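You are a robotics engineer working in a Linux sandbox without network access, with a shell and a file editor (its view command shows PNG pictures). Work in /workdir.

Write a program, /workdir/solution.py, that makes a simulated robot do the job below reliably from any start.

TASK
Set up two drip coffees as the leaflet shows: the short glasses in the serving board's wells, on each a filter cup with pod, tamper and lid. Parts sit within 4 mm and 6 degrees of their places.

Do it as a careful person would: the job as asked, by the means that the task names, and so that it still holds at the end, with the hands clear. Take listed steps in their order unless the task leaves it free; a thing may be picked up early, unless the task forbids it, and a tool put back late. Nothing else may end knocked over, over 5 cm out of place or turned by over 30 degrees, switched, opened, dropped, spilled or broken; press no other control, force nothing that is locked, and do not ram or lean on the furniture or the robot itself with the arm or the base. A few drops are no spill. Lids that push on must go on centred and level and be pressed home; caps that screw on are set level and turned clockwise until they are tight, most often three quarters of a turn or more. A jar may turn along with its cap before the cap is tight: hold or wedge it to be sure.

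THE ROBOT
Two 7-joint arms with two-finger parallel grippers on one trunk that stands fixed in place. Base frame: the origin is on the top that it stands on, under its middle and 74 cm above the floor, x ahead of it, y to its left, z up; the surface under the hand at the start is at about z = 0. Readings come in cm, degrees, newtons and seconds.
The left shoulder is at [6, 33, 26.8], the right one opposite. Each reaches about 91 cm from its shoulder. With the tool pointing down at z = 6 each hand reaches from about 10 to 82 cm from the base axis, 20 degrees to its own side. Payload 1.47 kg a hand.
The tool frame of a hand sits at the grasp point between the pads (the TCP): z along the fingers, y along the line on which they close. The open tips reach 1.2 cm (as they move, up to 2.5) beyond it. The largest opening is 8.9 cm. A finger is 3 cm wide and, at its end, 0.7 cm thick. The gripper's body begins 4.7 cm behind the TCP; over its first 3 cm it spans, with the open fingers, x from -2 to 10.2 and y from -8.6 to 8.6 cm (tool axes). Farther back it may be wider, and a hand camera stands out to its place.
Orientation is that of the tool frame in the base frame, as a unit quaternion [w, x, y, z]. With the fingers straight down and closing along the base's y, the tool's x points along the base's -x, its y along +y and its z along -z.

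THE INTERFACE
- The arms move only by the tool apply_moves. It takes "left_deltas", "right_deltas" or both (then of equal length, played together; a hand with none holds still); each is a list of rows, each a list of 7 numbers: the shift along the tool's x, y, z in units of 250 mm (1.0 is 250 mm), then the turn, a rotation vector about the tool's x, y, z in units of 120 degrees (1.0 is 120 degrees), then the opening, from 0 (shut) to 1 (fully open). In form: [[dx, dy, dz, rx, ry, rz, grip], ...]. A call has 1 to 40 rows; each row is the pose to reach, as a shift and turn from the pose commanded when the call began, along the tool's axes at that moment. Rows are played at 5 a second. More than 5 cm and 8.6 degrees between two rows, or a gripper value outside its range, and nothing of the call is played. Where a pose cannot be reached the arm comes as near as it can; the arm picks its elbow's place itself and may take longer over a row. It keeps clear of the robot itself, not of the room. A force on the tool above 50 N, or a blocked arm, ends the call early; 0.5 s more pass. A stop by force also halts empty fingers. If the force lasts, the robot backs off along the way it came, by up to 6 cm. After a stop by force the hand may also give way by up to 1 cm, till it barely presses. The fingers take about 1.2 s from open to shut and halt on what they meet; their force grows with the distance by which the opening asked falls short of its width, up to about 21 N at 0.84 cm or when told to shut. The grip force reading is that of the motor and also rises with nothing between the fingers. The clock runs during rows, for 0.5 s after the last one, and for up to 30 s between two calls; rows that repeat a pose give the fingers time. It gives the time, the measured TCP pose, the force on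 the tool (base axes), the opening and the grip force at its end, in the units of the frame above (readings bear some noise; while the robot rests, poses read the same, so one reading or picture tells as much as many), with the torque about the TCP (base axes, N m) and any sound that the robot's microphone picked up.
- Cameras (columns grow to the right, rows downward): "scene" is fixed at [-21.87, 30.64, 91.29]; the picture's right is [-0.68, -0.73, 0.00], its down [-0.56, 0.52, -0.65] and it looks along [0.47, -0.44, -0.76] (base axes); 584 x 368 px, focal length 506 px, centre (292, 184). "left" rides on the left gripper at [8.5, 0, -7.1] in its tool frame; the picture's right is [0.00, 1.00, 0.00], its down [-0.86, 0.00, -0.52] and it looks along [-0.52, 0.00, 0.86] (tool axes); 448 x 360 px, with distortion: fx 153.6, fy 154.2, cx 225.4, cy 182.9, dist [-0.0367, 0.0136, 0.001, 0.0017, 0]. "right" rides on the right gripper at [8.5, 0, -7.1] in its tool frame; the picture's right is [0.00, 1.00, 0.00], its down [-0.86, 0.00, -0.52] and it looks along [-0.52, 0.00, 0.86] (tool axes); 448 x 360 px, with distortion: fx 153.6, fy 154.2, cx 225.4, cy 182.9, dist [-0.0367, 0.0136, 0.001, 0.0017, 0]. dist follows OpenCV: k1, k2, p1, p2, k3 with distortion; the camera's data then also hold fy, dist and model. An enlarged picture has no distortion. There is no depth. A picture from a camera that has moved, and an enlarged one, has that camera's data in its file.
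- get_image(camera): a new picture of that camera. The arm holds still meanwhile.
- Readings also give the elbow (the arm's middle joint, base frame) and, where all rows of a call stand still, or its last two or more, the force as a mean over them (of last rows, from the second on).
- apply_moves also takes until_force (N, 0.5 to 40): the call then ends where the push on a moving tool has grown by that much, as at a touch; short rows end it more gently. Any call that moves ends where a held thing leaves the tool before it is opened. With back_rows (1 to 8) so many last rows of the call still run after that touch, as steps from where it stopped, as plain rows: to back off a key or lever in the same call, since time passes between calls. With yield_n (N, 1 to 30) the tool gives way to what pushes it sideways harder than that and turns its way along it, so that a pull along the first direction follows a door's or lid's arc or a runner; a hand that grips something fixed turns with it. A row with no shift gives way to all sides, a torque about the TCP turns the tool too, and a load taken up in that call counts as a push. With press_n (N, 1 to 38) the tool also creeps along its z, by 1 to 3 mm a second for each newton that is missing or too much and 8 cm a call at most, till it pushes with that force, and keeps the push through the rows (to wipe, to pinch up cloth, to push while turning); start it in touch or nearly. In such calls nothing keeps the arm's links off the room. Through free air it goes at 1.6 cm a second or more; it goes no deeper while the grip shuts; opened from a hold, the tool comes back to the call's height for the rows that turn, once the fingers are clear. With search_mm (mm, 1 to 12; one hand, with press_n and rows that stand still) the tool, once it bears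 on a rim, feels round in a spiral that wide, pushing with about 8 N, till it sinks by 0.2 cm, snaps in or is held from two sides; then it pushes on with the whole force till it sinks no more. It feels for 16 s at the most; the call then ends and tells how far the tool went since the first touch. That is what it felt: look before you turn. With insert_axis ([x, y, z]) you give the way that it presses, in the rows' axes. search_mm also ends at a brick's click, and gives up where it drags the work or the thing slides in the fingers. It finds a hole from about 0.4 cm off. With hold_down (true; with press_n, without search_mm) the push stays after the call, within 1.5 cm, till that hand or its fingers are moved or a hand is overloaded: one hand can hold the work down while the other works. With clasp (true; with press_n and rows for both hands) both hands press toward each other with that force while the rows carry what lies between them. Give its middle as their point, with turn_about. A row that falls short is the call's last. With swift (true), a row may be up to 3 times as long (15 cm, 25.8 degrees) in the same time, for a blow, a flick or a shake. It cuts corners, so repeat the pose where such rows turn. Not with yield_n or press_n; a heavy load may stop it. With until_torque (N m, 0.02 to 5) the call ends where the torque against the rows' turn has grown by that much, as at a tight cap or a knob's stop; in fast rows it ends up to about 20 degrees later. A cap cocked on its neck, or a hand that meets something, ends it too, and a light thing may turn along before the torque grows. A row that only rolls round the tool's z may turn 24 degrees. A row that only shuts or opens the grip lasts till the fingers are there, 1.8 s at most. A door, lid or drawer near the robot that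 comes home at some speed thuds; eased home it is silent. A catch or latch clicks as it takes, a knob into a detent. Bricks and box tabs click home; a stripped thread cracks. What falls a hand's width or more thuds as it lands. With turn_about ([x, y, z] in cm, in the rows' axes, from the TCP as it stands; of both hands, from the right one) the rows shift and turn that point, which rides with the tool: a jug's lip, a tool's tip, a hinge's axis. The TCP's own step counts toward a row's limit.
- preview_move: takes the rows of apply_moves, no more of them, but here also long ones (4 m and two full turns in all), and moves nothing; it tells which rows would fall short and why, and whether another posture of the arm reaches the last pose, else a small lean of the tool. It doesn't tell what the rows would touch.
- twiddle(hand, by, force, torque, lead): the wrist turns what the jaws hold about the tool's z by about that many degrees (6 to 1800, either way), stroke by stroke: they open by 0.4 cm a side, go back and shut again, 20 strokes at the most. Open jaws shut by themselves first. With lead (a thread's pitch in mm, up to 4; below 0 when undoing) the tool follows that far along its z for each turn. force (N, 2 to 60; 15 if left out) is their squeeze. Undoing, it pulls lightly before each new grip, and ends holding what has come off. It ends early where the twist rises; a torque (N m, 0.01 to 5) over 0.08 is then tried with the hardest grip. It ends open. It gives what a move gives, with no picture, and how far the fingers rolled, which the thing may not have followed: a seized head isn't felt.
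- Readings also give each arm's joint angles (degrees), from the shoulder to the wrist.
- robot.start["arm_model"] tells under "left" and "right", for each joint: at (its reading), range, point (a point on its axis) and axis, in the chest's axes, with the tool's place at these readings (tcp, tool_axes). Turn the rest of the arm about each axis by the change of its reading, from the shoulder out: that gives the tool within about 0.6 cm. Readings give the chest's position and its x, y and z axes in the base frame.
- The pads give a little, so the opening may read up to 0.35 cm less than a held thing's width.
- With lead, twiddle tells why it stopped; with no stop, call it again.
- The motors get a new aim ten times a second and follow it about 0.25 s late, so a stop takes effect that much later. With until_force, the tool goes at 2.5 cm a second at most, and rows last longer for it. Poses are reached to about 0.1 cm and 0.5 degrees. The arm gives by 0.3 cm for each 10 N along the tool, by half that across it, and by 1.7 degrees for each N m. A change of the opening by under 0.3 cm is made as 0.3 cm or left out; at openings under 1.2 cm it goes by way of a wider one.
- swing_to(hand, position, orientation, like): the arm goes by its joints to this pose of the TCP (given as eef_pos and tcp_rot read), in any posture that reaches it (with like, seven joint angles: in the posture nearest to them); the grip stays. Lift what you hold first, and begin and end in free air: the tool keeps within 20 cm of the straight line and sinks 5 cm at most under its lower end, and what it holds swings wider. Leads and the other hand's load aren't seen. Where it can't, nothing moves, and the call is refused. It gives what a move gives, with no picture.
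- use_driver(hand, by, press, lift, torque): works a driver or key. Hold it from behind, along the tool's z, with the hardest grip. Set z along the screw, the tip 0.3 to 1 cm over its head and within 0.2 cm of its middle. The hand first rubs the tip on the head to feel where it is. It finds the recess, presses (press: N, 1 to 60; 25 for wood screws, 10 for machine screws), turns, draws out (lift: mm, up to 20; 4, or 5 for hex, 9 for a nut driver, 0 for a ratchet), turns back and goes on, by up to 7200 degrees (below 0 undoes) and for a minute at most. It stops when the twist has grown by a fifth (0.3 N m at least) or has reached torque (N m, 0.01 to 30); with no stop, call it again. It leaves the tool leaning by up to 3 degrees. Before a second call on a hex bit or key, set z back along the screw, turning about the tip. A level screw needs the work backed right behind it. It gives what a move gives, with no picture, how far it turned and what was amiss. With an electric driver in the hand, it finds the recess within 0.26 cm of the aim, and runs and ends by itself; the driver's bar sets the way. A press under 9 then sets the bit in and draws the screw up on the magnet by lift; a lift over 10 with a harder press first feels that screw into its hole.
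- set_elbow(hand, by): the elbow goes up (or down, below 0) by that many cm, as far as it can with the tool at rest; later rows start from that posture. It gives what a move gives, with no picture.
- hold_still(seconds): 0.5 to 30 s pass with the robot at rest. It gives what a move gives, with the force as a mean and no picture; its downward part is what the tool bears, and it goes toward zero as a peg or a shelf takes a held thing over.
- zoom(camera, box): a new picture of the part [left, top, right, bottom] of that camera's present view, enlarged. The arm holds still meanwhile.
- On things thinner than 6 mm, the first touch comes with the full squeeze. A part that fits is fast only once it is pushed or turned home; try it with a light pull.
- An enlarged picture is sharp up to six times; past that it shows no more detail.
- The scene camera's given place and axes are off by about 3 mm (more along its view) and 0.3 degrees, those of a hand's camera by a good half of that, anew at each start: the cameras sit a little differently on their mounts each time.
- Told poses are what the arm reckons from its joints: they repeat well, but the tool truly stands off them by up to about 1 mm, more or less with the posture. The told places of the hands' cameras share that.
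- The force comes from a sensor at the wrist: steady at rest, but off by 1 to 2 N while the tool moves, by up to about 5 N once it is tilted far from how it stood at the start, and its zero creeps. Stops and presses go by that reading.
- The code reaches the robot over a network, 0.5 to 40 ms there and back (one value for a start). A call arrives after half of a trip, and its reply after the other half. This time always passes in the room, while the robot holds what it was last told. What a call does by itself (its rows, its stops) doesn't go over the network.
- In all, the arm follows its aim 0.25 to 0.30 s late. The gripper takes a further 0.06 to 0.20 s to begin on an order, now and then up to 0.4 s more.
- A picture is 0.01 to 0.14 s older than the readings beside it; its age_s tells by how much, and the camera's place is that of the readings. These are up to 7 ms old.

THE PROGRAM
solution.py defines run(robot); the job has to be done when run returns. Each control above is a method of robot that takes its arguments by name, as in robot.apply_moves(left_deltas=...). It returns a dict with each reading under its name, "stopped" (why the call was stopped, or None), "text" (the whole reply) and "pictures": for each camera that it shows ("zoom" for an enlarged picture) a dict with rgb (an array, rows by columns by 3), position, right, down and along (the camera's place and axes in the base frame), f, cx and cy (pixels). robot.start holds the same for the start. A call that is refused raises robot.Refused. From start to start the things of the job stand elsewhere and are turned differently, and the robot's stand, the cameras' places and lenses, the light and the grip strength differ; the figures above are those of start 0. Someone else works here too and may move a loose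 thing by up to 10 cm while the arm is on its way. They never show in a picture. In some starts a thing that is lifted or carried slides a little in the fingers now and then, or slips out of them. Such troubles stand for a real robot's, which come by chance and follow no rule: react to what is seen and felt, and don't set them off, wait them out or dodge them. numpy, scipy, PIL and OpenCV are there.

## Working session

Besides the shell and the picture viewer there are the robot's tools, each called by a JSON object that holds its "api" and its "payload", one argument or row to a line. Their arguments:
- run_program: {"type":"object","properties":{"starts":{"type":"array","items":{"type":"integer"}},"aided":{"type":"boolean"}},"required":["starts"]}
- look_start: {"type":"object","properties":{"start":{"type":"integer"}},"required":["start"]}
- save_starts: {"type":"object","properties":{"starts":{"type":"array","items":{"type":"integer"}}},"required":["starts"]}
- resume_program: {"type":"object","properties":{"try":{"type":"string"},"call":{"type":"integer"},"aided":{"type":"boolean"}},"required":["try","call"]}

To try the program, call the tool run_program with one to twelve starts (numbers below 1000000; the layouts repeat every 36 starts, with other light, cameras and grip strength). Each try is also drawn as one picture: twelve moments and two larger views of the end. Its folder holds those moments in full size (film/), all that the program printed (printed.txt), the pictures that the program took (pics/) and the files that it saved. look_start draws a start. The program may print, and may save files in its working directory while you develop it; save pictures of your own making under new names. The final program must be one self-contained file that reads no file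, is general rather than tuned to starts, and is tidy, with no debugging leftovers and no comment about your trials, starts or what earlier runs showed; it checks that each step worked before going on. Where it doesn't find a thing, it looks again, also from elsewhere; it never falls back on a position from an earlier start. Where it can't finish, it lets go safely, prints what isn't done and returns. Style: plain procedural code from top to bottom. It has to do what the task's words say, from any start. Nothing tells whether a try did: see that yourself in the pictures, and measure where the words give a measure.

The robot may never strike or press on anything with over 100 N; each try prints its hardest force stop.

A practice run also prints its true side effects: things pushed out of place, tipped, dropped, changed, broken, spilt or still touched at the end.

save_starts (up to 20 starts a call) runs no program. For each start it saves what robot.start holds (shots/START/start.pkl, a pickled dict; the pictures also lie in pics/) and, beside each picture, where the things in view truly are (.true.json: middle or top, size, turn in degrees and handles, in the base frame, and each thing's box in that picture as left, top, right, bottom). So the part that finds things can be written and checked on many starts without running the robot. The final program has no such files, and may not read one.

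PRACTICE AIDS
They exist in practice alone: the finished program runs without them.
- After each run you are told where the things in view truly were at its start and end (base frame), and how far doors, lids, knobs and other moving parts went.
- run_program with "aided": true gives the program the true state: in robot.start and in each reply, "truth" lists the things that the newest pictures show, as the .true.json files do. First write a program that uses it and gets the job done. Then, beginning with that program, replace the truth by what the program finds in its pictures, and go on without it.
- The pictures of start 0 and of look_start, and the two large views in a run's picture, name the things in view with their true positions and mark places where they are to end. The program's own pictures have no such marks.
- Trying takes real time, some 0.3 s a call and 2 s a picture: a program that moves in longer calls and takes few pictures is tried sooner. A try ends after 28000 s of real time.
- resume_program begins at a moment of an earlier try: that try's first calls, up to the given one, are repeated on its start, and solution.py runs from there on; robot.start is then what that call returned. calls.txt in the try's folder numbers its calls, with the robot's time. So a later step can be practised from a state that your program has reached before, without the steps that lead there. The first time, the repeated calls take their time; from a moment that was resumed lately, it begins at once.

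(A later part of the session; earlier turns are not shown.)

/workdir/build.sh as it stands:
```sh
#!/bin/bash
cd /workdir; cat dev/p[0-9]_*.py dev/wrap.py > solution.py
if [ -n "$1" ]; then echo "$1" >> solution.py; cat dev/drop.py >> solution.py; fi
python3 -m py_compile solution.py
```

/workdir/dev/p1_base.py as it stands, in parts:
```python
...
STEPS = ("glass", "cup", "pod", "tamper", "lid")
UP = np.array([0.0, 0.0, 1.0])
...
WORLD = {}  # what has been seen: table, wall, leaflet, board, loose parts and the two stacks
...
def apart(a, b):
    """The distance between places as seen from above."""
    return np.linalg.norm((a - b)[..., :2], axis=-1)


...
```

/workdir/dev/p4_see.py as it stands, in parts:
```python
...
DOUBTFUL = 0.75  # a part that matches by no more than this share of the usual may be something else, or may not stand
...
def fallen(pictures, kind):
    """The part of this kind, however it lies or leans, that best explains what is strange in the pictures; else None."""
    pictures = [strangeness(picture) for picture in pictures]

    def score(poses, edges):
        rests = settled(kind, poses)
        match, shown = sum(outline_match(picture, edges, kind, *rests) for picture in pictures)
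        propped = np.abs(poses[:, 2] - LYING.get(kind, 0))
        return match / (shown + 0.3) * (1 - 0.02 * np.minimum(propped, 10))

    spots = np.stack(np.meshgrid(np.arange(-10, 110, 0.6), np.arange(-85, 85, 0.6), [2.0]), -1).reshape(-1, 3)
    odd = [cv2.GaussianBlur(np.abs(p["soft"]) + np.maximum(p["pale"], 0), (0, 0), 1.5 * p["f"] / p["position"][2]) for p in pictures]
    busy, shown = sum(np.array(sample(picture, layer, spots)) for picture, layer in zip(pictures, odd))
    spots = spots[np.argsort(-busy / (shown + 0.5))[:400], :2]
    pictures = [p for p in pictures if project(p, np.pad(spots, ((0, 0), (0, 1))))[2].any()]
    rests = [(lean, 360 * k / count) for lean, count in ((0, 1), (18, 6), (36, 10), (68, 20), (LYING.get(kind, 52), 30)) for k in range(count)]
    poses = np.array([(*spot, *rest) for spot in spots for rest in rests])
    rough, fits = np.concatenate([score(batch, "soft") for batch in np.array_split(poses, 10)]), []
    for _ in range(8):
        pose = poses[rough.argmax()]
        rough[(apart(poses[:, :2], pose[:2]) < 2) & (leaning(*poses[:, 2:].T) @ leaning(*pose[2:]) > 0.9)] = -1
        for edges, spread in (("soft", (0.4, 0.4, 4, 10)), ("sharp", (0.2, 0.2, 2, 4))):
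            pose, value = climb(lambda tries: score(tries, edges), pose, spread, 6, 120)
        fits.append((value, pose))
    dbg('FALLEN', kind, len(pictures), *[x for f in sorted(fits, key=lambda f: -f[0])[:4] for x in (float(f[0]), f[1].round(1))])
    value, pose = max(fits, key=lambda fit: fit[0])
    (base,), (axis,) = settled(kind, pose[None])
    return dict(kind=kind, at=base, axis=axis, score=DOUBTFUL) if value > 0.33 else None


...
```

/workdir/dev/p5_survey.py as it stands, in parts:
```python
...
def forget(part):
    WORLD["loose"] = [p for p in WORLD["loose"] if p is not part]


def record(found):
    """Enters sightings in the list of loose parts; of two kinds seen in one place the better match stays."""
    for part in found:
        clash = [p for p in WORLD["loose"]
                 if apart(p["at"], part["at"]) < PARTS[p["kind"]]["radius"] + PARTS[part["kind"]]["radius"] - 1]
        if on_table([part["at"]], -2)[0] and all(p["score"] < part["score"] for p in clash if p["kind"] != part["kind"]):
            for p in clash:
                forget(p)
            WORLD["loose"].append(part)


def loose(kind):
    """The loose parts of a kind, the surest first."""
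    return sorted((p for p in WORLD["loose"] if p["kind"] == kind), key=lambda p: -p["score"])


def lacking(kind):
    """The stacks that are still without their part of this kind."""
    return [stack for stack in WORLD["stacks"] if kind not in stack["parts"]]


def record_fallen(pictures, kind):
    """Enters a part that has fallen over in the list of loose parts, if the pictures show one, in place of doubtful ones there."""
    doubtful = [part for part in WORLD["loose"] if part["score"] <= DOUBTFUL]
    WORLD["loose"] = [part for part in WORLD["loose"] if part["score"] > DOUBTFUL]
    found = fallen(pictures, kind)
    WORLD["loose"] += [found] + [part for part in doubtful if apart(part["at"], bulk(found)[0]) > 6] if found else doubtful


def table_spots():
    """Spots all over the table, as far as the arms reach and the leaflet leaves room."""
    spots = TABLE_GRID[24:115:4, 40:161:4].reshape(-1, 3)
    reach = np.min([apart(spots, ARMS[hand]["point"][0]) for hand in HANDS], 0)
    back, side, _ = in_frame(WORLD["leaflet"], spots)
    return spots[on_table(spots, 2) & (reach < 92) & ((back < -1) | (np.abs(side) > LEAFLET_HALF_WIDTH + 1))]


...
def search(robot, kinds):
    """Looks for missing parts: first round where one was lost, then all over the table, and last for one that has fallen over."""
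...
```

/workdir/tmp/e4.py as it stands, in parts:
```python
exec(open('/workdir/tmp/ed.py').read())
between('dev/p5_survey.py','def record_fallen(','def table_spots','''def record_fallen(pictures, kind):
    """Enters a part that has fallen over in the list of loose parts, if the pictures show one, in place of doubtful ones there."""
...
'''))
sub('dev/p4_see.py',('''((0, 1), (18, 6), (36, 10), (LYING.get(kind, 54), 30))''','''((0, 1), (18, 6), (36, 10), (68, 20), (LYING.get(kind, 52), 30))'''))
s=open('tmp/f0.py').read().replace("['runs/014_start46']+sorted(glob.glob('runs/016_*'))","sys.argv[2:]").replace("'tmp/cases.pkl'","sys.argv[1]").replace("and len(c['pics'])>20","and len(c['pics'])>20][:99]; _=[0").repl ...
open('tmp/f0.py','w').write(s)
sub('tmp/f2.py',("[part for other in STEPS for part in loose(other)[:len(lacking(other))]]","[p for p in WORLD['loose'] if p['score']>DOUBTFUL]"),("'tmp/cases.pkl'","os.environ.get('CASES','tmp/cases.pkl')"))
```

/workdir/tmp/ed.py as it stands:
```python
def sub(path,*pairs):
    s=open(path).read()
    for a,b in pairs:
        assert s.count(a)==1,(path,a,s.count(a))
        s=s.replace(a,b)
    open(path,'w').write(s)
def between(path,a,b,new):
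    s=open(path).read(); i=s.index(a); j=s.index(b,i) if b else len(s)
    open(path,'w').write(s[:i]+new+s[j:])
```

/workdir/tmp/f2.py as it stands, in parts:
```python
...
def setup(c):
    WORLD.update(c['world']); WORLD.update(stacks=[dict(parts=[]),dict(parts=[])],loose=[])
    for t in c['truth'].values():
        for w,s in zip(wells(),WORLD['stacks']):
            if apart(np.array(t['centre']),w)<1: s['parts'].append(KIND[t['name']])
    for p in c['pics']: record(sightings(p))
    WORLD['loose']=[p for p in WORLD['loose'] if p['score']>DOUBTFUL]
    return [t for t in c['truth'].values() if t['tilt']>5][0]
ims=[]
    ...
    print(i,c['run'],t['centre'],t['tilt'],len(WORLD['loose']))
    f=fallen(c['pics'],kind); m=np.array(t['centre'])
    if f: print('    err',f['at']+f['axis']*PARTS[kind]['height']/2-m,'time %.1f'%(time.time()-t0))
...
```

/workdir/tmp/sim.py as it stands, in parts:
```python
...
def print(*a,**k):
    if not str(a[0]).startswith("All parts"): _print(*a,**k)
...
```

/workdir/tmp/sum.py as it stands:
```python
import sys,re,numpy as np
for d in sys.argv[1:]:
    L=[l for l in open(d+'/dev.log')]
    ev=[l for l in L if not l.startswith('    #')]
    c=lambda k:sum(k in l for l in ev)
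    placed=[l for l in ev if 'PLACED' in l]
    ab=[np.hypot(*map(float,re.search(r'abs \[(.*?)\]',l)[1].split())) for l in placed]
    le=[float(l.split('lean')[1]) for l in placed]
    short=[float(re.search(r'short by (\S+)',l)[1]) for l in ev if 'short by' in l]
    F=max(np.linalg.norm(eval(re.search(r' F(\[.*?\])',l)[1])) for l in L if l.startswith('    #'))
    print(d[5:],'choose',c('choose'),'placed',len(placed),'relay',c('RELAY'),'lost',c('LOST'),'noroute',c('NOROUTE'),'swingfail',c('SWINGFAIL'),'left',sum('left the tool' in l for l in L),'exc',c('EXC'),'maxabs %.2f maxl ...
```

View /workdir/tmp/m.png

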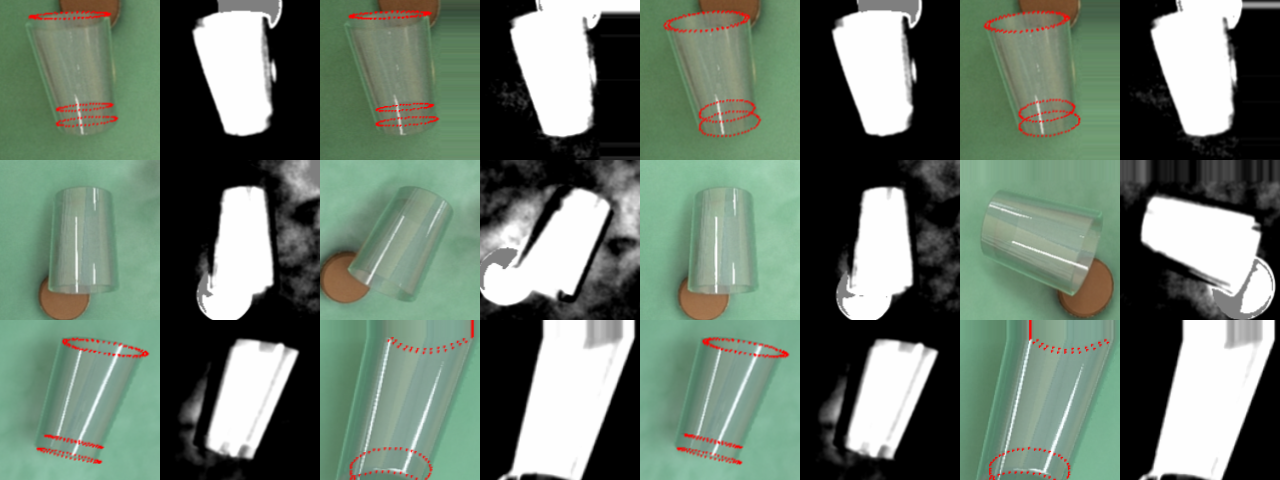

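```bash
cd /workdir && cat > tmp/e5.py <<'EOF'
exec(open('/workdir/tmp/ed.py').read())
between('dev/p5_survey.py','def record_fallen(','def table_spots','''def record_fallen(pictures, kind):
    """Enters a part that has fallen over in the list of loose parts, if the pictures show one; surplus sightings are dropped."""
    doubtful = [part for part in loose(kind) if part["score"] <= DOUBTFUL]
    WORLD["loose"] = [part for other in STEPS for part in loose(other)[:len(lacking(other))]
                      if other != kind or part["score"] > DOUBTFUL]
    found = fallen(pictures, kind)
    WORLD["loose"] += [found] if found else doubtful


''')
sub('dev/p5_survey.py',('''            for p in clash:
                forget(p)
''','''            for p in clash:
                forget(p)
                if p["axis"] is UP and apart(p["at"], part["at"]) < 1.5:
                    part["score"] = max(part["score"], p["score"])
'''))
sub('dev/p4_see.py',('''np.minimum(propped, 10))
''','''np.minimum(propped, 10)) - 0.002 * apart(rests[0], WORLD["lost"])
'''),('value > 0.33','value > 0.3'))
sub('tmp/f2.py',("    WORLD['loose']=[p for p in WORLD['loose'] if p['score']>DOUBTFUL]\n","    t=[t for t in c['truth'].values() if t['tilt']>5][0]; WORLD['lost']=np.array(t['centre'])+[7,7,0]\n"),("f=fallen(c['pics'],kind);","record_fallen(c['pics'],kind); f=WORLD['loose'][-1];"))
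EOF
python3 tmp/e5.py; CASES=tmp/cases2.pkl python3 tmp/f2.py '[0,1,2,3,4]' x; ./build.sh
```

```text
0 runs/017_start41 [40.6, -30.8, 3.4] 71 8
    FALLEN glass 23 0.41 [ 41.  -31.4  84.8 293.4] 0.35 [ 40.2 -30.6  42.9 280.8] 0.33 [ 41.4 -32.1  84.9 122.8] 0.31 [ 41.7 -34.8  85.9 262.3]
    err [ 0.4 -0.6 -0.6] time 17.9
1 runs/017_start41 [40.6, -30.8, 3.4] 71 8
    FALLEN glass 23 0.42 [ 40.7 -31.1  69.7 291.8] 0.38 [ 40.4 -30.9  57.9 286.6] 0.33 [ 41.2 -34.6  33.7 111.8] 0.33 [ 41.7 -34.9  85.2 258.9]
    err [ 0.1 -0.3  0.2] time 11.7
2 runs/017_start43 [27.4, -34.1, 3.4] 71 8
    FALLEN glass 15 0.34 [ 27.6 -34.   58.  173.5] 0.34 [ 28.4 -34.2  21.4 156.8] 0.33 [ 27.9 -34.3  33.1 175.3] 0.29 [ 23.8 -33.4  86.2 115.4]
    err [0.2 0.1 0.7] time 10.5
3 runs/017_start43 [27.4, -34.1, 3.4] 71 7
    FALLEN glass 16 0.34 [ 27.2 -34.3  69.6 178. ] 0.32 [ 27.6 -34.3  40.7 179.4] 0.24 [ 24.1 -33.2  37.  335.8] 0.24 [ 23.9 -33.3  84.7 321.6]
    err [-0.2 -0.2  0.3] time 12.9
4 runs/017_start47 [72.1, -48.1, 2.8] 86 10
    FALLEN glass 26 0.55 [ 71.9 -48.6  86.8 349.8] 0.46 [ 72.1 -48.2  86.3 157.3] 0.44 [ 71.9 -48.   23.9  19.2] 0.44 [ 73.6 -48.4  18.3  76.5]
    err [-0.2 -0.5 -0.1] time 11.2
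```

{"api": "run_program", "payload": {
  "starts": [50,51,52,53,54,55,56,57,58,59,60,61],
  "aided": true
}}

```text
start 50: the program ran to its end; ended at 369 s after 275 calls; force stops 0; side effects: none; picture: runs/018_start50/film.png
truly, at the start (base frame, cm): serving board middle [44.2, -2.1, 1.2], turned 173.0 degrees; short glass middle [58.7, 13.6, 3.9], turned -100.0 degrees; filter cup middle [77.7, 3.3, 2.9], turned -175.0 degrees; coffee pod middle [73.1, -22.8, 0.8], turned -168.0 degrees; coffee tamper middle [61.7, 1.6, 1.5], turned 95.0 degrees; filter lid middle [41.9, -16.0, 1.5], turned 179.0 degrees; short glass middle [40.5, 10.8, 3.9], turned -59.0 degrees; filter cup middle [14.8, 16.3, 2.9], turned -175.0 degrees; coffee pod middle [29.2, -18.7, 0.8], turned -119.0 degrees; coffee tamper middle [49.9, 10.9, 1.5], turned 51.0 degrees; filter lid middle [26.9, 15.4, 1.5], turned 23.0 degrees; coffee leaflet middle [55.0, -39.2, 13.3], turned 164.0 degrees
truly, at the end (base frame, cm): serving board middle [44.2, -2.1, 1.2], turned 173.0 degrees; short glass middle [50.4, -2.8, 5.1], turned -130.0 degrees; filter cup middle [38.1, -1.3, 11.3], turned 162.0 degrees; filter lid middle [50.4, -2.9, 15.1], turned -166.0 degrees; short glass middle [38.1, -1.3, 5.1], turned -66.0 degrees; filter cup middle [50.4, -2.9, 11.3], turned -10.0 degrees; filter lid middle [38.0, -1.2, 15.1], turned 16.0 degrees; coffee leaflet middle [55.0, -39.2, 13.3], turned 164.0 degrees
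All parts of both coffees are set in.

start 51: the program ran to its end; ended at 367 s after 293 calls; force stops 0; side effects: none; picture: runs/018_start51/film.png
truly, at the start (base frame, cm): serving board middle [26.9, -10.5, 1.2], turned -178.0 degrees; short glass middle [40.7, -26.7, 3.9], turned -116.0 degrees; filter cup middle [23.1, 15.6, 2.9], turned -105.0 degrees; coffee pod middle [32.7, 19.3, 0.8], turned -77.0 degrees; coffee tamper middle [26.5, 5.3, 1.5], turned -69.0 degrees; filter lid middle [43.7, 4.3, 1.5], turned -50.0 degrees; short glass middle [58.9, -44.9, 3.9], turned -170.0 degrees; filter cup middle [25.0, -51.3, 2.9], turned 105.0 degrees; coffee pod middle [45.7, -42.8, 0.8], turned -2.0 degrees; coffee tamper middle [29.9, -33.0, 1.5], turned -57.0 degrees; filter lid middle [47.1, -9.1, 1.5], turned -124.0 degrees; coffee leaflet middle [64.7, -4.1, 13.3], turned -82.0 degrees
truly, at the end (base frame, cm): serving board middle [26.9, -10.5, 1.2], turned -178.0 degrees; short glass middle [20.7, -10.8, 5.1], turned -130.0 degrees; filter cup middle [20.7, -10.6, 11.3], turned -126.0 degrees; filter lid middle [20.8, -10.7, 15.1], turned -88.0 degrees; short glass middle [33.1, -10.2, 5.1], turned -109.0 degrees; filter cup middle [33.2, -10.1, 11.3], turned -174.0 degrees; filter lid middle [33.2, -10.0, 15.1], turned -140.0 degrees
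All parts of both coffees are set in.

start 52: the program ran to its end; ended at 375 s after 291 calls; force stops 0; side effects: none; picture: runs/018_start52/film.png
truly, at the start (base frame, cm): serving board middle [54.6, -3.2, 1.2], turned -5.0 degrees; short glass middle [57.3, 8.9, 3.9], turned 119.0 degrees; filter cup middle [46.0, -22.3, 2.9], turned 68.0 degrees; coffee pod middle [23.8, -9.3, 0.8], turned 122.0 degrees; coffee tamper middle [37.1, 6.2, 1.5], turned -83.0 degrees; filter lid middle [30.4, 18.6, 1.5], turned 87.0 degrees; short glass middle [73.4, -18.6, 3.9], turned -6.0 degrees; filter cup middle [85.2, -24.0, 2.9], turned 70.0 degrees; coffee pod middle [61.1, -17.3, 0.8], turned 120.0 degrees; coffee tamper middle [82.2, -0.1, 1.5], turned 176.0 degrees; filter lid middle [73.2, 10.2, 1.5], turned 58.0 degrees; coffee leaflet middle [59.8, 28.6, 13.3], turned 3.0 degrees
truly, at the end (base frame, cm): serving board middle [54.6, -3.2, 1.2], turned -5.0 degrees; short glass middle [60.8, -3.7, 5.1], turned 110.0 degrees; filter cup middle [48.5, -2.8, 11.3], turned 94.0 degrees; filter lid middle [60.7, -3.7, 15.1], turned 50.0 degrees; short glass middle [48.4, -2.8, 5.1], turned 16.0 degrees; filter cup middle [60.8, -3.7, 11.3], turned -170.0 degrees; filter lid middle [48.4, -2.8, 15.1], turned 43.0 degrees; coffee leaflet middle [59.8, 28.6, 13.3], turned 3.0 degrees
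All parts of both coffees are set in.

start 53: the program ran to its end; ended at 367 s after 299 calls; force stops 0; side effects: none; picture: runs/018_start53/film.png
truly, at the start (base frame, cm): serving board middle [28.8, -14.8, 1.2], turned -88.0 degrees; short glass middle [13.4, -6.4, 3.9], turned -172.0 degrees; filter cup middle [28.7, 11.7, 2.9], turned -86.0 degrees; coffee pod middle [49.5, 11.2, 0.8], turned -25.0 degrees; coffee tamper middle [11.3, 2.8, 1.5], turned -132.0 degrees; filter lid middle [44.1, 1.5, 1.5], turned -120.0 degrees; short glass middle [11.4, -16.0, 3.9], turned 162.0 degrees; filter cup middle [19.4, -52.4, 2.9], turned 93.0 degrees; coffee pod middle [44.1, -23.6, 0.8], turned 173.0 degrees; coffee tamper middle [30.5, -35.6, 1.5], turned 132.0 degrees; filter lid middle [41.8, -33.8, 1.5], turned 74.0 degrees; coffee leaflet middle [63.5, -18.8, 13.3], turned -92.0 degrees
truly, at the end (base frame, cm): serving board middle [28.8, -14.8, 1.2], turned -88.0 degrees; short glass middle [29.0, -20.9, 5.1], turned -166.0 degrees; filter cup middle [29.0, -20.9, 11.3], turned -111.0 degrees; filter lid middle [28.9, -20.9, 15.1], turned -150.0 degrees; short glass middle [28.6, -8.5, 5.1], turned 131.0 degrees; filter cup middle [28.5, -8.5, 11.3], turned 175.0 degrees; filter lid middle [28.4, -8.6, 15.1], turned 119.0 degrees
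All parts of both coffees are set in.

start 54: the program ran to its end; ended at 342 s after 272 calls; force stops 0; side effects: none; picture: runs/018_start54/film.png
truly, at the start (base frame, cm): serving board middle [33.3, -20.2, 1.2], turned -51.0 degrees; short glass middle [26.1, -31.7, 3.9], turned -100.0 degrees; filter cup middle [15.9, -8.8, 2.9], turned 44.0 degrees; coffee pod middle [11.6, 3.2, 0.8], turned -102.0 degrees; coffee tamper middle [30.5, 11.5, 1.5], turned -74.0 degrees; filter lid middle [36.5, -3.5, 1.5], turned 50.0 degrees; short glass middle [45.6, -9.6, 3.9], turned -166.0 degrees; filter cup middle [29.6, -43.3, 2.9], turned -46.0 degrees; coffee pod middle [45.9, -51.9, 0.8], turned 127.0 degrees; coffee tamper middle [50.5, -35.5, 1.5], turned -4.0 degrees; filter lid middle [58.8, -26.0, 1.5], turned -38.0 degrees; coffee leaflet middle [65.2, -5.1, 13.3], turned -45.0 degrees
truly, at the end (base frame, cm): serving board middle [33.3, -20.2, 1.2], turned -51.0 degrees; short glass middle [29.4, -15.3, 5.1], turned -93.0 degrees; filter cup middle [29.5, -15.3, 11.3], turned 12.0 degrees; filter lid middle [37.2, -25.1, 15.1], turned 12.0 degrees; short glass middle [37.1, -25.1, 5.1], turned 179.0 degrees; filter cup middle [37.2, -25.1, 11.3], turned -9.0 degrees; filter lid middle [29.4, -15.3, 15.1], turned -8.0 degrees
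All parts of both coffees are set in.

start 55: the program ran to its end; ended at 375 s after 288 calls; force stops 0; side effects: none; picture: runs/018_start55/film.png
truly, at the start (base frame, cm): serving board middle [45.2, 19.8, 1.2], turned -75.0 degrees; short glass middle [82.3, 5.5, 3.9], turned -84.0 degrees; filter cup middle [68.6, 33.9, 2.9], turned 89.0 degrees; coffee pod middle [61.2, 5.4, 0.8], turned -120.0 degrees; coffee tamper middle [86.1, -7.8, 1.5], turned 141.0 degrees; filter lid middle [63.1, -4.8, 1.5], turned 18.0 degrees; short glass middle [31.6, 5.7, 3.9], turned 70.0 degrees; filter cup middle [17.1, 8.8, 2.9], turned -115.0 degrees; coffee pod middle [25.7, -4.1, 0.8], turned -180.0 degrees; coffee tamper middle [35.6, -5.5, 1.5], turned -111.0 degrees; filter lid middle [51.1, -8.8, 1.5], turned -167.0 degrees; coffee leaflet middle [70.6, -27.3, 13.3], turned -173.0 degrees
truly, at the end (base frame, cm): serving board middle [45.2, 19.8, 1.2], turned -75.0 degrees; short glass middle [43.6, 25.9, 5.1], turned 164.0 degrees; filter cup middle [43.7, 25.9, 11.3], turned 81.0 degrees; filter lid middle [43.8, 25.9, 15.1], turned 40.0 degrees; short glass middle [46.9, 13.8, 5.1], turned 92.0 degrees; filter cup middle [47.0, 13.9, 11.3], turned -137.0 degrees; filter lid middle [47.0, 13.9, 15.1], turned -145.0 degrees
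All parts of both coffees are set in.

start 56: the program ran to its end; ended at 315 s after 263 calls; force stops 0; side effects: none; picture: runs/018_start56/film.png
truly, at the start (base frame, cm): serving board middle [33.9, -36.8, 1.2], turned 46.0 degrees; short glass middle [21.6, 6.0, 3.9], turned -62.0 degrees; filter cup middle [19.4, -14.8, 2.9], turned -107.0 degrees; coffee pod middle [45.4, -22.1, 0.8], turned 3.0 degrees; coffee tamper middle [24.9, -4.9, 1.5], turned -158.0 degrees; filter lid middle [39.1, 6.3, 1.5], turned 161.0 degrees; short glass middle [54.8, -28.3, 3.9], turned 134.0 degrees; filter cup middle [50.2, -57.0, 2.9], turned -93.0 degrees; coffee pod middle [52.5, -17.2, 0.8], turned -94.0 degrees; coffee tamper middle [68.5, -24.7, 1.5], turned 70.0 degrees; filter lid middle [35.7, -10.5, 1.5], turned 123.0 degrees; coffee leaflet middle [70.1, -1.2, 13.3], turned -32.0 degrees
truly, at the end (base frame, cm): serving board middle [33.9, -36.8, 1.2], turned 46.0 degrees; short glass middle [38.3, -32.3, 5.1], turned -130.0 degrees; filter cup middle [29.8, -41.2, 11.3], turned -174.0 degrees; filter lid middle [29.8, -41.2, 15.1], turned 86.0 degrees; short glass middle [29.8, -41.2, 5.1], turned 68.0 degrees; filter cup middle [38.3, -32.3, 11.3], turned -63.0 degrees; filter lid middle [38.3, -32.2, 15.1], turned 85.0 degrees
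All parts of both coffees are set in.

start 57: the program ran to its end; ended at 345 s after 261 calls; force stops 0; side effects: none; picture: runs/018_start57/film.png
truly, at the start (base frame, cm): serving board middle [33.4, -17.1, 1.2], turned -78.0 degrees; short glass middle [21.6, 14.6, 3.9], turned 128.0 degrees; filter cup middle [15.4, -7.4, 2.9], turned 8.0 degrees; coffee pod middle [36.0, 1.9, 0.8], turned -68.0 degrees; coffee tamper middle [48.8, -16.3, 1.5], turned -137.0 degrees; filter lid middle [43.6, 6.1, 1.5], turned 9.0 degrees; short glass middle [41.5, -34.5, 3.9], turned -78.0 degrees; filter cup middle [40.7, -47.8, 2.9], turned 106.0 degrees; coffee pod middle [22.0, -35.3, 0.8], turned 151.0 degrees; coffee tamper middle [52.7, -31.4, 1.5], turned -157.0 degrees; filter lid middle [45.0, -5.8, 1.5], turned -113.0 degrees; coffee leaflet middle [65.5, -15.4, 13.3], turned -80.0 degrees
truly, at the end (base frame, cm): serving board middle [33.4, -17.1, 1.2], turned -78.0 degrees; short glass middle [34.8, -23.2, 5.1], turned 74.0 degrees; filter cup middle [32.1, -11.0, 11.3], turned 23.0 degrees; filter lid middle [34.6, -23.1, 15.1], turned -20.0 degrees; short glass middle [32.1, -11.0, 5.1], turned -40.0 degrees; filter cup middle [34.7, -23.2, 11.3], turned 167.0 degrees; filter lid middle [32.1, -11.0, 15.1], turned -128.0 degrees
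All parts of both coffees are set in.

start 58: the program ran to its end; ended at 347 s after 288 calls; force stops 0; side effects: none; picture: runs/018_start58/film.png
truly, at the start (base frame, cm): serving board middle [45.4, 22.9, 1.2], turned -149.0 degrees; short glass middle [47.6, 50.4, 3.9], turned -162.0 degrees; filter cup middle [80.1, 46.4, 2.9], turned 53.0 degrees; coffee pod middle [71.1, 23.1, 0.8], turned -23.0 degrees; coffee tamper middle [59.1, 34.6, 1.5], turned 163.0 degrees; filter lid middle [52.5, 10.3, 1.5], turned -9.0 degrees; short glass middle [17.8, 20.1, 3.9], turned 97.0 degrees; filter cup middle [5.4, 18.1, 2.9], turned -144.0 degrees; coffee pod middle [36.1, 4.7, 0.8], turned -84.0 degrees; coffee tamper middle [26.8, 11.2, 1.5], turned -108.0 degrees; filter lid middle [33.8, 41.0, 1.5], turned -44.0 degrees; coffee leaflet middle [65.9, -3.4, 13.3], turned -155.0 degrees
truly, at the end (base frame, cm): serving board middle [45.5, 22.9, 1.2], turned -149.0 degrees; short glass middle [40.1, 19.7, 5.1], turned 154.0 degrees; filter cup middle [40.1, 19.5, 11.3], turned 23.0 degrees; filter lid middle [40.2, 19.6, 15.1], turned 7.0 degrees; short glass middle [50.8, 26.0, 5.1], turned 164.0 degrees; filter cup middle [50.8, 26.0, 11.3], turned -107.0 degrees; filter lid middle [50.7, 25.9, 15.1], turned -67.0 degrees
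All parts of both coffees are set in.

start 59: the program ran to its end; ended at 374 s after 309 calls; force stops 0; side effects: none; picture: runs/018_start59/film.png
truly, at the start (base frame, cm): serving board middle [50.5, 1.5, 1.2], turned -6.0 degrees; short glass middle [26.9, -0.1, 3.9], turned 135.0 degrees; filter cup middle [14.8, -9.8, 2.9], turned -156.0 degrees; coffee pod middle [47.7, 15.7, 0.8], turned 101.0 degrees; coffee tamper middle [44.7, -21.2, 1.5], turned 133.0 degrees; filter lid middle [71.8, 7.0, 1.5], turned -12.0 degrees; short glass middle [55.1, -19.7, 3.9], turned 179.0 degrees; filter cup middle [83.3, -24.6, 2.9], turned 40.0 degrees; coffee pod middle [66.1, -22.6, 0.8], turned -19.0 degrees; coffee tamper middle [71.6, 16.5, 1.5], turned -58.0 degrees; filter lid middle [72.6, -7.1, 1.5], turned -156.0 degrees; coffee leaflet middle [43.1, 33.2, 13.3], turned -6.0 degrees
truly, at the end (base frame, cm): serving board middle [50.5, 1.5, 1.2], turned -6.0 degrees; short glass middle [56.6, 0.8, 5.1], turned 165.0 degrees; filter cup middle [56.6, 0.8, 11.3], turned -110.0 degrees; filter lid middle [56.5, 0.7, 15.1], turned -19.0 degrees; short glass middle [44.3, 2.2, 5.1], turned -150.0 degrees; filter cup middle [44.4, 2.2, 11.3], turned 107.0 degrees; filter lid middle [44.4, 2.2, 15.1], turned -118.0 degrees; coffee leaflet middle [43.1, 33.2, 13.3], turned -6.0 degrees
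All parts of both coffees are set in.

start 60: the program ran to its end; ended at 354 s after 262 calls; force stops 0; side effects: none; picture: runs/018_start60/film.png
truly, at the start (base frame, cm): serving board middle [38.3, -17.7, 1.2], turned -34.0 degrees; short glass middle [28.4, 7.9, 3.9], turned -82.0 degrees; filter cup middle [19.2, -7.9, 2.9], turned -58.0 degrees; coffee pod middle [12.2, 6.4, 0.8], turned -84.0 degrees; coffee tamper middle [23.8, -22.5, 1.5], turned 8.0 degrees; filter lid middle [42.1, 0.1, 1.5], turned 39.0 degrees; short glass middle [37.7, -38.6, 3.9], turned 44.0 degrees; filter cup middle [32.6, -53.6, 2.9], turned -11.0 degrees; coffee pod middle [74.6, -29.1, 0.8], turned -122.0 degrees; coffee tamper middle [67.6, -26.0, 1.5], turned -45.0 degrees; filter lid middle [52.8, -11.4, 1.5], turned 161.0 degrees; coffee leaflet middle [59.8, 7.2, 13.3], turned -37.0 degrees
truly, at the end (base frame, cm): serving board middle [38.3, -17.7, 1.2], turned -34.0 degrees; short glass middle [33.1, -14.2, 5.1], turned -97.0 degrees; filter cup middle [33.0, -14.1, 11.3], turned -41.0 degrees; filter lid middle [33.1, -14.2, 15.1], turned 24.0 degrees; short glass middle [43.6, -21.2, 5.1], turned 66.0 degrees; filter cup middle [43.5, -21.2, 11.3], turned 56.0 degrees; filter lid middle [43.5, -21.3, 15.1], turned 153.0 degrees
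Not done well: a pod sits 0.4 cm off its place and leans by 1 degrees.
All parts of both coffees are set in.

start 61: the program ran to its end; ended at 335 s after 271 calls; force stops 0; side effects: none; picture: runs/018_start61/film.png
truly, at the start (base frame, cm): serving board middle [30.5, 6.0, 1.2], turned 109.0 degrees; short glass middle [35.9, 47.1, 3.9], turned 132.0 degrees; filter cup middle [41.6, 31.1, 2.9], turned 171.0 degrees; coffee pod middle [25.2, 23.3, 0.8], turned -172.0 degrees; coffee tamper middle [47.1, 2.6, 1.5], turned -116.0 degrees; filter lid middle [42.6, 19.6, 1.5], turned 98.0 degrees; short glass middle [15.2, -1.8, 3.9], turned 110.0 degrees; filter cup middle [18.9, -27.8, 2.9], turned 31.0 degrees; coffee pod middle [51.6, -20.4, 0.8], turned 138.0 degrees; coffee tamper middle [28.3, -21.7, 1.5], turned -15.0 degrees; filter lid middle [37.9, -15.8, 1.5], turned 33.0 degrees; coffee leaflet middle [64.4, 11.3, 13.3], turned -85.0 degrees
truly, at the end (base frame, cm): serving board middle [30.5, 6.0, 1.2], turned 109.0 degrees; short glass middle [32.5, 0.1, 5.1], turned 57.0 degrees; filter cup middle [32.6, 0.1, 11.3], turned 119.0 degrees; filter lid middle [28.4, 11.9, 15.1], turned 75.0 degrees; short glass middle [28.4, 11.9, 5.1], turned 109.0 degrees; filter cup middle [28.4, 11.9, 11.3], turned 53.0 degrees; filter lid middle [32.5, 0.1, 15.1], turned 55.0 degrees
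All parts of both coffees are set in.
```

```bash
cd /workdir && python3 tmp/sum.py runs/018_*; cat > tmp/fin.py <<'EOF'
import json,sys,numpy as np,collections
np.set_printoptions(precision=2,suppress=True,linewidth=200)
K={'short glass':'glass','filter cup':'cup','coffee pod':'pod','coffee tamper':'tamper','filter lid':'lid'}
Z=dict(glass=5.1,cup=11.3,pod=10.0,tamper=12.3,lid=15.1)
S=collections.defaultdict(list)
for d in sys.argv[1:]:
    P=json.load(open(d+'/pics.json')); last={}; board=None
    for p in P:
        for t in p['truth'] or []:
            if t['name']=='serving board': board=t
        if not board: continue
        h=np.array([np.cos(np.radians(board['yaw'])),np.sin(np.radians(board['yaw']))])
        for t in p['truth'] or []:
            k=K.get(t['name'])
            for s in (-1,1):
                o=np.array(t['centre'][:2])-board['centre'][:2]-s*6.2*h
                if k and np.linalg.norm(o)<1.2 and abs(t['centre'][2]-Z[k])<0.7: last[k,s]=(o,t['tilt'],t['centre'][2]-Z[k])
    for (k,s),(o,tilt,dz) in last.items():
        par={'glass':None,'cup':'glass'}.get(k,'cup'); rel=o-(last[par,s][0] if par else 0)
        S[k].append((np.linalg.norm(o),np.linalg.norm(rel),tilt,dz))
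        if np.linalg.norm(o)>0.3 or np.linalg.norm(rel)>0.3 or tilt>3: print(d,k,s,'abs',o,'rel',rel,'tilt',tilt,'dz %.1f'%dz)
for k,v in S.items():
    v=np.array(v); print(k,len(v),'abs pct50/90/max',np.percentile(v[:,0],[50,90,100]),'rel',np.percentile(v[:,1],[50,90,100]),'tilt',v[:,2].max(),'dz',v[:,3].min().round(2),v[:,3].max().round(2))
EOF
python3 tmp/fin.py runs/013_* runs/015_* runs/018_*
```

```text
018_start50 choose 10 placed 10 relay 0 lost 0 noroute 0 swingfail 0 left 0 exc 0 maxabs 0.25 maxlean 1.6 short -0.25..0.02 F 3 real time 526.02 cpu 30.80
018_start51 choose 11 placed 10 relay 0 lost 1 noroute 0 swingfail 0 left 1 exc 0 maxabs 0.20 maxlean 2.6 short -0.31..0.05 F 2 real time 521.47 cpu 28.09
018_start52 choose 12 placed 10 relay 1 lost 0 noroute 0 swingfail 0 left 0 exc 0 maxabs 0.13 maxlean 3.7 short -0.18..0.11 F 2 real time 537.34 cpu 32.71
018_start53 choose 10 placed 10 relay 0 lost 0 noroute 0 swingfail 0 left 0 exc 0 maxabs 0.22 maxlean 2.3 short -0.10..0.15 F 2 real time 520.49 cpu 29.82
018_start54 choose 10 placed 10 relay 0 lost 0 noroute 0 swingfail 0 left 0 exc 0 maxabs 0.19 maxlean 1.9 short -0.25..0.09 F 2 real time 499.29 cpu 27.92
018_start55 choose 11 placed 10 relay 1 lost 0 noroute 0 swingfail 0 left 0 exc 0 maxabs 0.23 maxlean 3.1 short -0.26..0.29 F 1 real time 537.77 cpu 30.17
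018_start56 choose 10 placed 10 relay 0 lost 0 noroute 0 swingfail 0 left 0 exc 0 maxabs 0.25 maxlean 3.1 short -0.37..0.12 F 2 real time 464.15 cpu 25.98
018_start57 choose 10 placed 10 relay 0 lost 0 noroute 0 swingfail 0 left 0 exc 0 maxabs 0.35 maxlean 2.9 short -0.23..0.06 F 1 real time 478.98 cpu 24.67
018_start58 choose 11 placed 10 relay 0 lost 0 noroute 0 swingfail 0 left 0 exc 0 maxabs 0.21 maxlean 2.6 short -0.28..0.04 F 3 real time 510.69 cpu 28.34
018_start59 choose 11 placed 10 relay 1 lost 0 noroute 0 swingfail 0 left 0 exc 0 maxabs 0.18 maxlean 2.8 short -0.26..0.08 F 2 real time 539.49 cpu 33.37
018_start60 choose 10 placed 11 relay 0 lost 0 noroute 0 swingfail 0 left 0 exc 0 maxabs 0.42 maxlean 3.0 short -0.30..0.11 F 2 real time 506.21 cpu 25.58
018_start61 choose 10 placed 10 relay 0 lost 0 noroute 0 swingfail 0 left 0 exc 0 maxabs 0.30 maxlean 1.7 short -0.28..0.07 F 2 real time 466.82 cpu 26.99
runs/013_start19 tamper -1 abs [0.3  0.11] rel [0.1 0. ] tilt 0 dz 0.0
runs/013_start19 lid -1 abs [0.3  0.11] rel [0.1 0. ] tilt 0 dz 0.0
runs/013_start31 lid 1 abs [ 0.13 -0.28] rel [ 0.  -0.1] tilt 0 dz 0.0
runs/013_start33 tamper -1 abs [ 0.28 -0.14] rel [ 0.2 -0.1] tilt 0 dz 0.0
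runs/013_start8 lid -1 abs [-0.03 -0.31] rel [ 0.  -0.2] tilt 0 dz 0.0
runs/015_start46 lid 1 abs [0.01 0.36] rel [-0.1  0.2] tilt 0 dz 0.0
runs/018_start51 pod -1 abs [0.1  0.28] rel [0.  0.1] tilt 0 dz 0.0
runs/018_start51 tamper -1 abs [0.3  0.18] rel [0.2 0. ] tilt 0 dz 0.0
runs/018_start51 lid -1 abs [0.1  0.28] rel [0.  0.1] tilt 0 dz 0.0
runs/018_start53 pod -1 abs [-0.28  0.2 ] rel [-0.2  0.1] tilt 0 dz 0.0
runs/018_start55 pod 1 abs [0.4  0.19] rel [0.2 0.1] tilt 0 dz 0.0
runs/018_start55 pod -1 abs [0.1  0.41] rel [0.  0.3] tilt 0 dz 0.0
runs/018_start55 tamper 1 abs [0.3  0.19] rel [0.1 0.1] tilt 0 dz 0.0
runs/018_start55 tamper -1 abs [0.3  0.11] rel [0.2 0. ] tilt 0 dz 0.0
runs/018_start56 pod -1 abs [0.41 0.16] rel [0.2 0.1] tilt 0 dz 0.0
runs/018_start56 tamper -1 abs [0.31 0.06] rel [0.1 0. ] tilt 0 dz 0.0
runs/018_start58 pod 1 abs [-0.09 -0.41] rel [ 0.  -0.2] tilt 0 dz 0.0
runs/018_start60 pod -1 abs [-0.26  0.33] rel [-0.1  0.2] tilt 0 dz 0.0
runs/018_start61 pod 1 abs [-0.28  0.24] rel [-0.2  0.2] tilt 0 dz 0.0
glass 62 abs pct50/90/max [0.1  0.14 0.22] rel [0.1  0.14 0.22] tilt 0.0 dz 0.0 0.0
cup 62 abs pct50/90/max [0.1  0.21 0.25] rel [0.1  0.2  0.22] tilt 0.0 dz 0.0 0.0
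pod 62 abs pct50/90/max [0.15 0.34 0.44] rel [0.1  0.22 0.3 ] tilt 0.0 dz 0.0 0.0
tamper 62 abs pct50/90/max [0.16 0.3  0.35] rel [0.1  0.2  0.22] tilt 0.0 dz 0.0 0.0
lid 62 abs pct50/90/max [0.14 0.23 0.36] rel [0.1  0.14 0.22] tilt 0.0 dz 0.0 0.0
```

```bash
cd /workdir && cat > tmp/pod.py <<'EOF'
import json,sys,re,numpy as np
from scipy.spatial.transform import Rotation
np.set_printoptions(precision=2,suppress=True,linewidth=200)
K={'short glass':'glass','filter cup':'cup','coffee pod':'pod','coffee tamper':'tamper','filter lid':'lid'}
kind=sys.argv[1]; R=[]
for d in sys.argv[2:]:
    P=json.load(open(d+'/pics.json'))
    for a,b in zip(P,P[1:]):
        if a.get('fit',{}).get('kind')==kind and 'insert' in a['by'] and b.get('fit',{}).get('kind')==kind and not b['load']:
            near=lambda p,k,at:min([t for t in p['truth'] if K.get(t['name'])==k],key=lambda t:np.linalg.norm(np.array(t['centre'][:2])-at[:2]))
            at=np.array(a['fit']['found']); t0=near(a,kind,at); t1=near(b,kind,at); c=near(b,'cup' if kind not in('cup','glass') else 'glass',at)
            w,x,y,z=a['rot']; A=Rotation.from_quat([x,y,z,w]).as_matrix(); yy=A[:2,1]/np.linalg.norm(A[:2,1]); F=np.array([[-yy[1],yy[0]],yy])
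            tilt=np.degrees(np.arccos(-A[2,2]))*np.sign(A[2,0])
            held=F@(np.array(t0['centre'][:2])-c['centre'][:2]); end=F@(np.array(t1['centre'][:2])-c['centre'][:2])
            R.append([*held,*end,tilt,t0['tilt'],a['opening']])
            if np.linalg.norm(end)>0.18: print(d,'held',held,'end',end,'tool tilt %.0f'%tilt,'pod tilt',t0['tilt'],a['opening'])
R=np.array(R); print(len(R),'mean',R.mean(0),'sd',R.std(0)); print(np.corrcoef(R.T)[2:4])
EOF
python3 tmp/pod.py pod runs/013_* runs/015_* runs/018_* runs/017_*; grep -A12 'see pod check_grip' runs/018_start55/dev.log | sed -n '14,30p' | cut -c1-170
```

```text
runs/015_start39 held [0. 0.] end [0.22 0.04] tool tilt 0 pod tilt 1 4.45
runs/015_start41 held [-0.07  0.07] end [-0.14 -0.14] tool tilt -0 pod tilt 0 4.4
runs/015_start41 held [-0.02  0.14] end [0.04 0.22] tool tilt 0 pod tilt 0 4.44
runs/015_start46 held [-0.05  0.09] end [-0.19  0.12] tool tilt 0 pod tilt 1 4.44
runs/018_start53 held [ 0.07 -0.07] end [-0.07 -0.21] tool tilt 0 pod tilt 0 4.49
runs/018_start55 held [ 0.09 -0.04] end [ 0.18 -0.08] tool tilt 0 pod tilt 0 4.45
runs/018_start55 held [-0.01 -0.1 ] end [ 0.06 -0.31] tool tilt 0 pod tilt 0 4.48
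runs/018_start56 held [0. 0.] end [ 0.24 -0.21] tool tilt -0 pod tilt 0 4.46
runs/018_start57 held [-0.17 -0.1 ] end [-0.01  0.22] tool tilt 12 pod tilt 0 4.43
runs/018_start58 held [0.04 0.09] end [0.11 0.28] tool tilt 0 pod tilt 0 4.45
runs/018_start60 held [0.1 0.2] end [ 0.1 -0.3] tool tilt -12 pod tilt 0 4.48
runs/018_start61 held [-0.05 -0.09] end [-0.01 -0.22] tool tilt 0 pod tilt 0 4.47
runs/017_start36 held [-0.3 -0.1] end [-0.22 -0.04] tool tilt 0 pod tilt 1 4.39
runs/017_start40 held [-0.18  0.08] end [-0.22 -0.02] tool tilt 0 pod tilt 0 4.4
46 mean [-0.05  0.   -0.02 -0.02 -0.21  0.28  4.44] sd [0.08 0.08 0.11 0.12 4.73 0.8  0.03]
[[ 0.59  0.02  1.   -0.08  0.09 -0.07  0.46]
 [-0.22  0.3  -0.08  1.    0.28  0.23 -0.28]]
    #149 apply l [39.41, 16.89, 20.57] q[25, -18, 1, 139, 0, 59, 3] F[0.1, 0.3, 0.5] op6.29 0.1N  
[ 191.4]   see pod set_in pic 53 moved [0.05 0.   0.15] lean 0.14 match 0.85 err [0.15, 0.18, 0.32]t0
[ 191.4] PLACED pod rel [0.05 0.   0.15] abs [ 0.02 -0.01] lean 0.14
[ 191.4] choose pod 0.07 left [61.29  5.5   0.  ] 0 [26. 37. -0. 89. -0. 55. -4.]
    #151 apply l [39.46, 16.91, 20.56] q[25, -17, 1, 139, 0, 59, 3] F[0.2, 0.2, 0.2] op6.76 0.2N  
    #152 swing l [45.14, 13.75, 20.77] q[25, -5, 1, 126, 0, 59, 0] F[0.0, 0.1, 0.1] op6.76 0.2N  
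--
[ 201.9]   see pod check_grip pic 56 moved [-0.05  0.23  0.03] lean 1.03 match 0.61 err [0.26, 0.06, 0.03]t0
[ 201.9]    grip [-0.16 -0.18  2.8 ] tilt 0.00
    #161 swing l [47.6, 18.47, 22.76] q[20, -5, -1, 123, -1, 62, 1] F[0.2, 0.2, 0.2] op4.48 8.6N  
    #162 swing l [35.62, 26.71, 20.49] q[12, -32, 0, 150, 0, 62, 4] F[0.3, 0.7, -0.1] op4.48 9.2N  
[ 205.9]   see cup set_in pic 57 moved [0.04 0.28 0.13] lean 0.05 match 0.74 err [0.15, 0.2, 0.13]t0
    #164 apply l [43.86, 25.89, 20.62] q[11, -15, 0, 136, 0, 59, 3] F[0.0, 0.1, 0.0] op4.48 8.7N  
    #165 apply l [43.94, 25.95, 18.01] q[11, -13, 0, 139, 0, 54, 3] F[0.3, 0.0, -0.2] op4.48 9.0N  
[ 209.3]   see pod check_grip pic 58 moved [-0.04 -0.02 -0.08] lean 0.89 match 0.59 err [0.18, 0.13, 0.03]t0
[ 209.3]    grip [-0.2  -0.15  2.88] tilt 0.00
    #167 apply l [43.96, 25.92, 18.0] q[11, -13, 0, 139, 0, 54, 3] F[0.0, 0.1, 0.0] op4.48 8.3N  
```

```bash
cd /workdir && cat > tmp/abs.py <<'EOF'
import json,sys,re,numpy as np,collections
from scipy.spatial.transform import Rotation
np.set_printoptions(precision=2,suppress=True,linewidth=200)
K={'short glass':'glass','filter cup':'cup','coffee pod':'pod','coffee tamper':'tamper','filter lid':'lid'}
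R=collections.defaultdict(list)
for d in sys.argv[1:]:
    P={p['n']:p for p in json.load(open(d+'/pics.json'))}
    board=[t for p in P.values() for t in p['truth'] or [] if t['name']=='serving board'][-1]
    h=np.array([np.cos(np.radians(board['yaw'])),np.sin(np.radians(board['yaw']))])
    for l in open(d+'/dev.log'):
        m=re.search(r'see (\w+) set_in pic (\d+)',l)
        if m: p=P[int(m[2])]
        m=re.search(r'PLACED (\w+) rel \[(.*?)\] abs \[(.*?)\]',l)
        if m:
            kind=m[1]; rel,ab=[np.array(list(map(float,x.split())))[:2] for x in (m[2],m[3])]; at=np.array(p['fit']['found'][:2])
            near=lambda k:np.array(min([t for t in p['truth'] if K.get(t['name'])==k],key=lambda t:np.linalg.norm(np.array(t['centre'][:2])-at))['centre'][:2])
            well=min([board['centre'][:2]+s*6.2*h for s in(-1,1)],key=lambda w:np.linalg.norm(w-at))
            tr=near(kind); par=well if kind=='glass' else near('glass' if kind=='cup' else 'cup')
            w,x,y,z=p['rot']; A=Rotation.from_quat([x,y,z,w]).as_matrix(); yy=A[:2,1]/np.linalg.norm(A[:2,1]); F=np.array([[-yy[1],yy[0]],yy])
            R[kind].append(np.hstack([F@(tr-par),F@(tr-well),F@(rel-(tr-par)),F@(ab-(tr-well))]))
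print('columns: true rel, true abs, rel error, abs error')
for k,v in R.items():
    v=np.array(v); print(k,len(v),'mean',v.mean(0),'sd',v.std(0))
EOF
python3 tmp/abs.py runs/013_* runs/015_* runs/018_* runs/017_start{37,40}; grep 'PLACED\|short by' runs/018_start55/dev.log runs/018_start56/dev.log | cut -c1-130
```

```text
columns: true rel, true abs, rel error, abs error
glass 66 mean [ 0.01  0.02  0.01  0.02  0.01 -0.02  0.01 -0.02] sd [0.08 0.08 0.08 0.08 0.07 0.06 0.07 0.06]
cup 68 mean [-0.03 -0.01 -0.02 -0.01 -0.03  0.01 -0.03  0.01] sd [0.08 0.06 0.08 0.08 0.07 0.05 0.08 0.07]
pod 66 mean [-0.   -0.   -0.01 -0.02  0.01  0.   -0.    0.02] sd [0.1  0.12 0.12 0.15 0.06 0.05 0.1  0.08]
tamper 66 mean [ 0.08 -0.01  0.08 -0.02 -0.    0.01 -0.02  0.02] sd [0.08 0.07 0.1  0.14 0.07 0.07 0.09 0.1 ]
lid 65 mean [-0.03 -0.01 -0.02 -0.02  0.05  0.01  0.01  0.02] sd [0.08 0.07 0.11 0.12 0.08 0.07 0.13 0.13]
runs/018_start55/dev.log:[  62.5]    lowered, short by -0.12 off [0.01 0.01]
runs/018_start55/dev.log:[  66.8] PLACED glass rel [ 0.03  0.01 -0.09] abs [0.03 0.01] lean 0.20
runs/018_start55/dev.log:[  95.9]    lowered, short by -0.26 off [-0.02 -0.01]
runs/018_start55/dev.log:[ 100.0] PLACED glass rel [-0.01 -0.04 -0.22] abs [-0.01 -0.04] lean 0.50
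runs/018_start55/dev.log:[ 132.0]    lowered, short by 0.02 off [0.04 0.06]
runs/018_start55/dev.log:[ 135.7] PLACED cup rel [-0.06 -0.02  0.11] abs [-0.03 -0.02] lean 0.89
runs/018_start55/dev.log:[ 164.2]    lowered, short by 0.05 off [ 0.04 -0.01]
runs/018_start55/dev.log:[ 167.8] PLACED cup rel [-0.11  0.04  0.07] abs [-0.12 -0.  ] lean 0.66
runs/018_start55/dev.log:[ 187.7]    lowered, short by -0.05 off [ 0.08 -0.05]
runs/018_start55/dev.log:[ 191.4] PLACED pod rel [0.05 0.   0.15] abs [ 0.02 -0.01] lean 0.14
runs/018_start55/dev.log:[ 213.1]    lowered, short by -0.11 off [ 0.03 -0.01]
runs/018_start55/dev.log:[ 216.9] PLACED pod rel [0.09 0.2  0.23] abs [-0.03  0.2 ] lean 1.83
runs/018_start55/dev.log:[ 244.4]    lowered, short by -0.25 off [0.04 0.03]
runs/018_start55/dev.log:[ 248.5] PLACED tamper rel [ 0.1   0.06 -0.  ] abs [0.07 0.05] lean 0.52
runs/018_start55/dev.log:[ 273.3]    lowered, short by 0.29 off [0.01 0.01]
runs/018_start55/dev.log:[ 309.3]    lowered, short by -0.12 off [0.07 0.01]
runs/018_start55/dev.log:[ 313.4] PLACED tamper rel [ 0.18 -0.03 -0.02] abs [ 0.06 -0.03] lean 0.14
runs/018_start55/dev.log:[ 337.9]    lowered, short by -0.09 off [-0.04 -0.01]
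runs/018_start55/dev.log:[ 341.6] PLACED lid rel [-0.02 -0.05 -0.13] abs [-0.05 -0.06] lean 1.89
runs/018_start55/dev.log:[ 369.1]    lowered, short by -0.10 off [ 0.04 -0.02]
runs/018_start55/dev.log:[ 373.0] PLACED lid rel [-0.09 -0.04  0.  ] abs [-0.22 -0.05] lean 3.13
runs/018_start56/dev.log:[  59.9]    lowered, short by -0.17 off [0.03 0.03]
runs/018_start56/dev.log:[  64.2] PLACED glass rel [ 0.1   0.02 -0.14] abs [0.1  0.02] lean 0.38
runs/018_start56/dev.log:[  89.2]    lowered, short by -0.09 off [0.08 0.01]
runs/018_start56/dev.log:[  93.2] PLACED glass rel [ 0.13  0.02 -0.13] abs [0.13 0.02] lean 0.15
runs/018_start56/dev.log:[ 115.1]    lowered, short by 0.08 off [-0.04  0.03]
runs/018_start56/dev.log:[ 119.0] PLACED cup rel [-0.12 -0.03  0.12] abs [-0.01 -0.01] lean 0.20
runs/018_start56/dev.log:[ 139.8]    lowered, short by 0.12 off [-0.06 -0.02]
runs/018_start56/dev.log:[ 143.4] PLACED cup rel [-0.19 -0.02  0.12] abs [-0.05 -0.  ] lean 0.22
runs/018_start56/dev.log:[ 166.5]    lowered, short by 0.03 off [-0.03  0.01]
runs/018_start56/dev.log:[ 170.2] PLACED pod rel [-0.01  0.08  0.35] abs [-0.02  0.07] lean 1.26
runs/018_start56/dev.log:[ 191.8]    lowered, short by 0.01 off [0.04 0.04]
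runs/018_start56/dev.log:[ 195.6] PLACED pod rel [0.23 0.19 0.26] abs [0.17 0.19] lean 0.72
runs/018_start56/dev.log:[ 225.3]    lowered, short by -0.37 off [ 0.05 -0.01]
runs/018_start56/dev.log:[ 229.4] PLACED tamper rel [0.16 0.08 0.05] abs [0.14 0.07] lean 0.15
runs/018_start56/dev.log:[ 254.7]    lowered, short by -0.09 off [ 0.03 -0.07]
runs/018_start56/dev.log:[ 259.1] PLACED tamper rel [ 0.11 -0.05  0.1 ] abs [ 0.05 -0.05] lean 0.23
runs/018_start56/dev.log:[ 281.3]    lowered, short by -0.01 off [0.03 0.02]
runs/018_start56/dev.log:[ 285.0] PLACED lid rel [0.05 0.06 0.15] abs [0.04 0.06] lean 3.10
runs/018_start56/dev.log:[ 308.5]    lowered, short by -0.05 off [-0.01 -0.01]
runs/018_start56/dev.log:[ 312.2] PLACED lid rel [0.09 0.03 0.2 ] abs [0.04 0.03] lean 0.76
```

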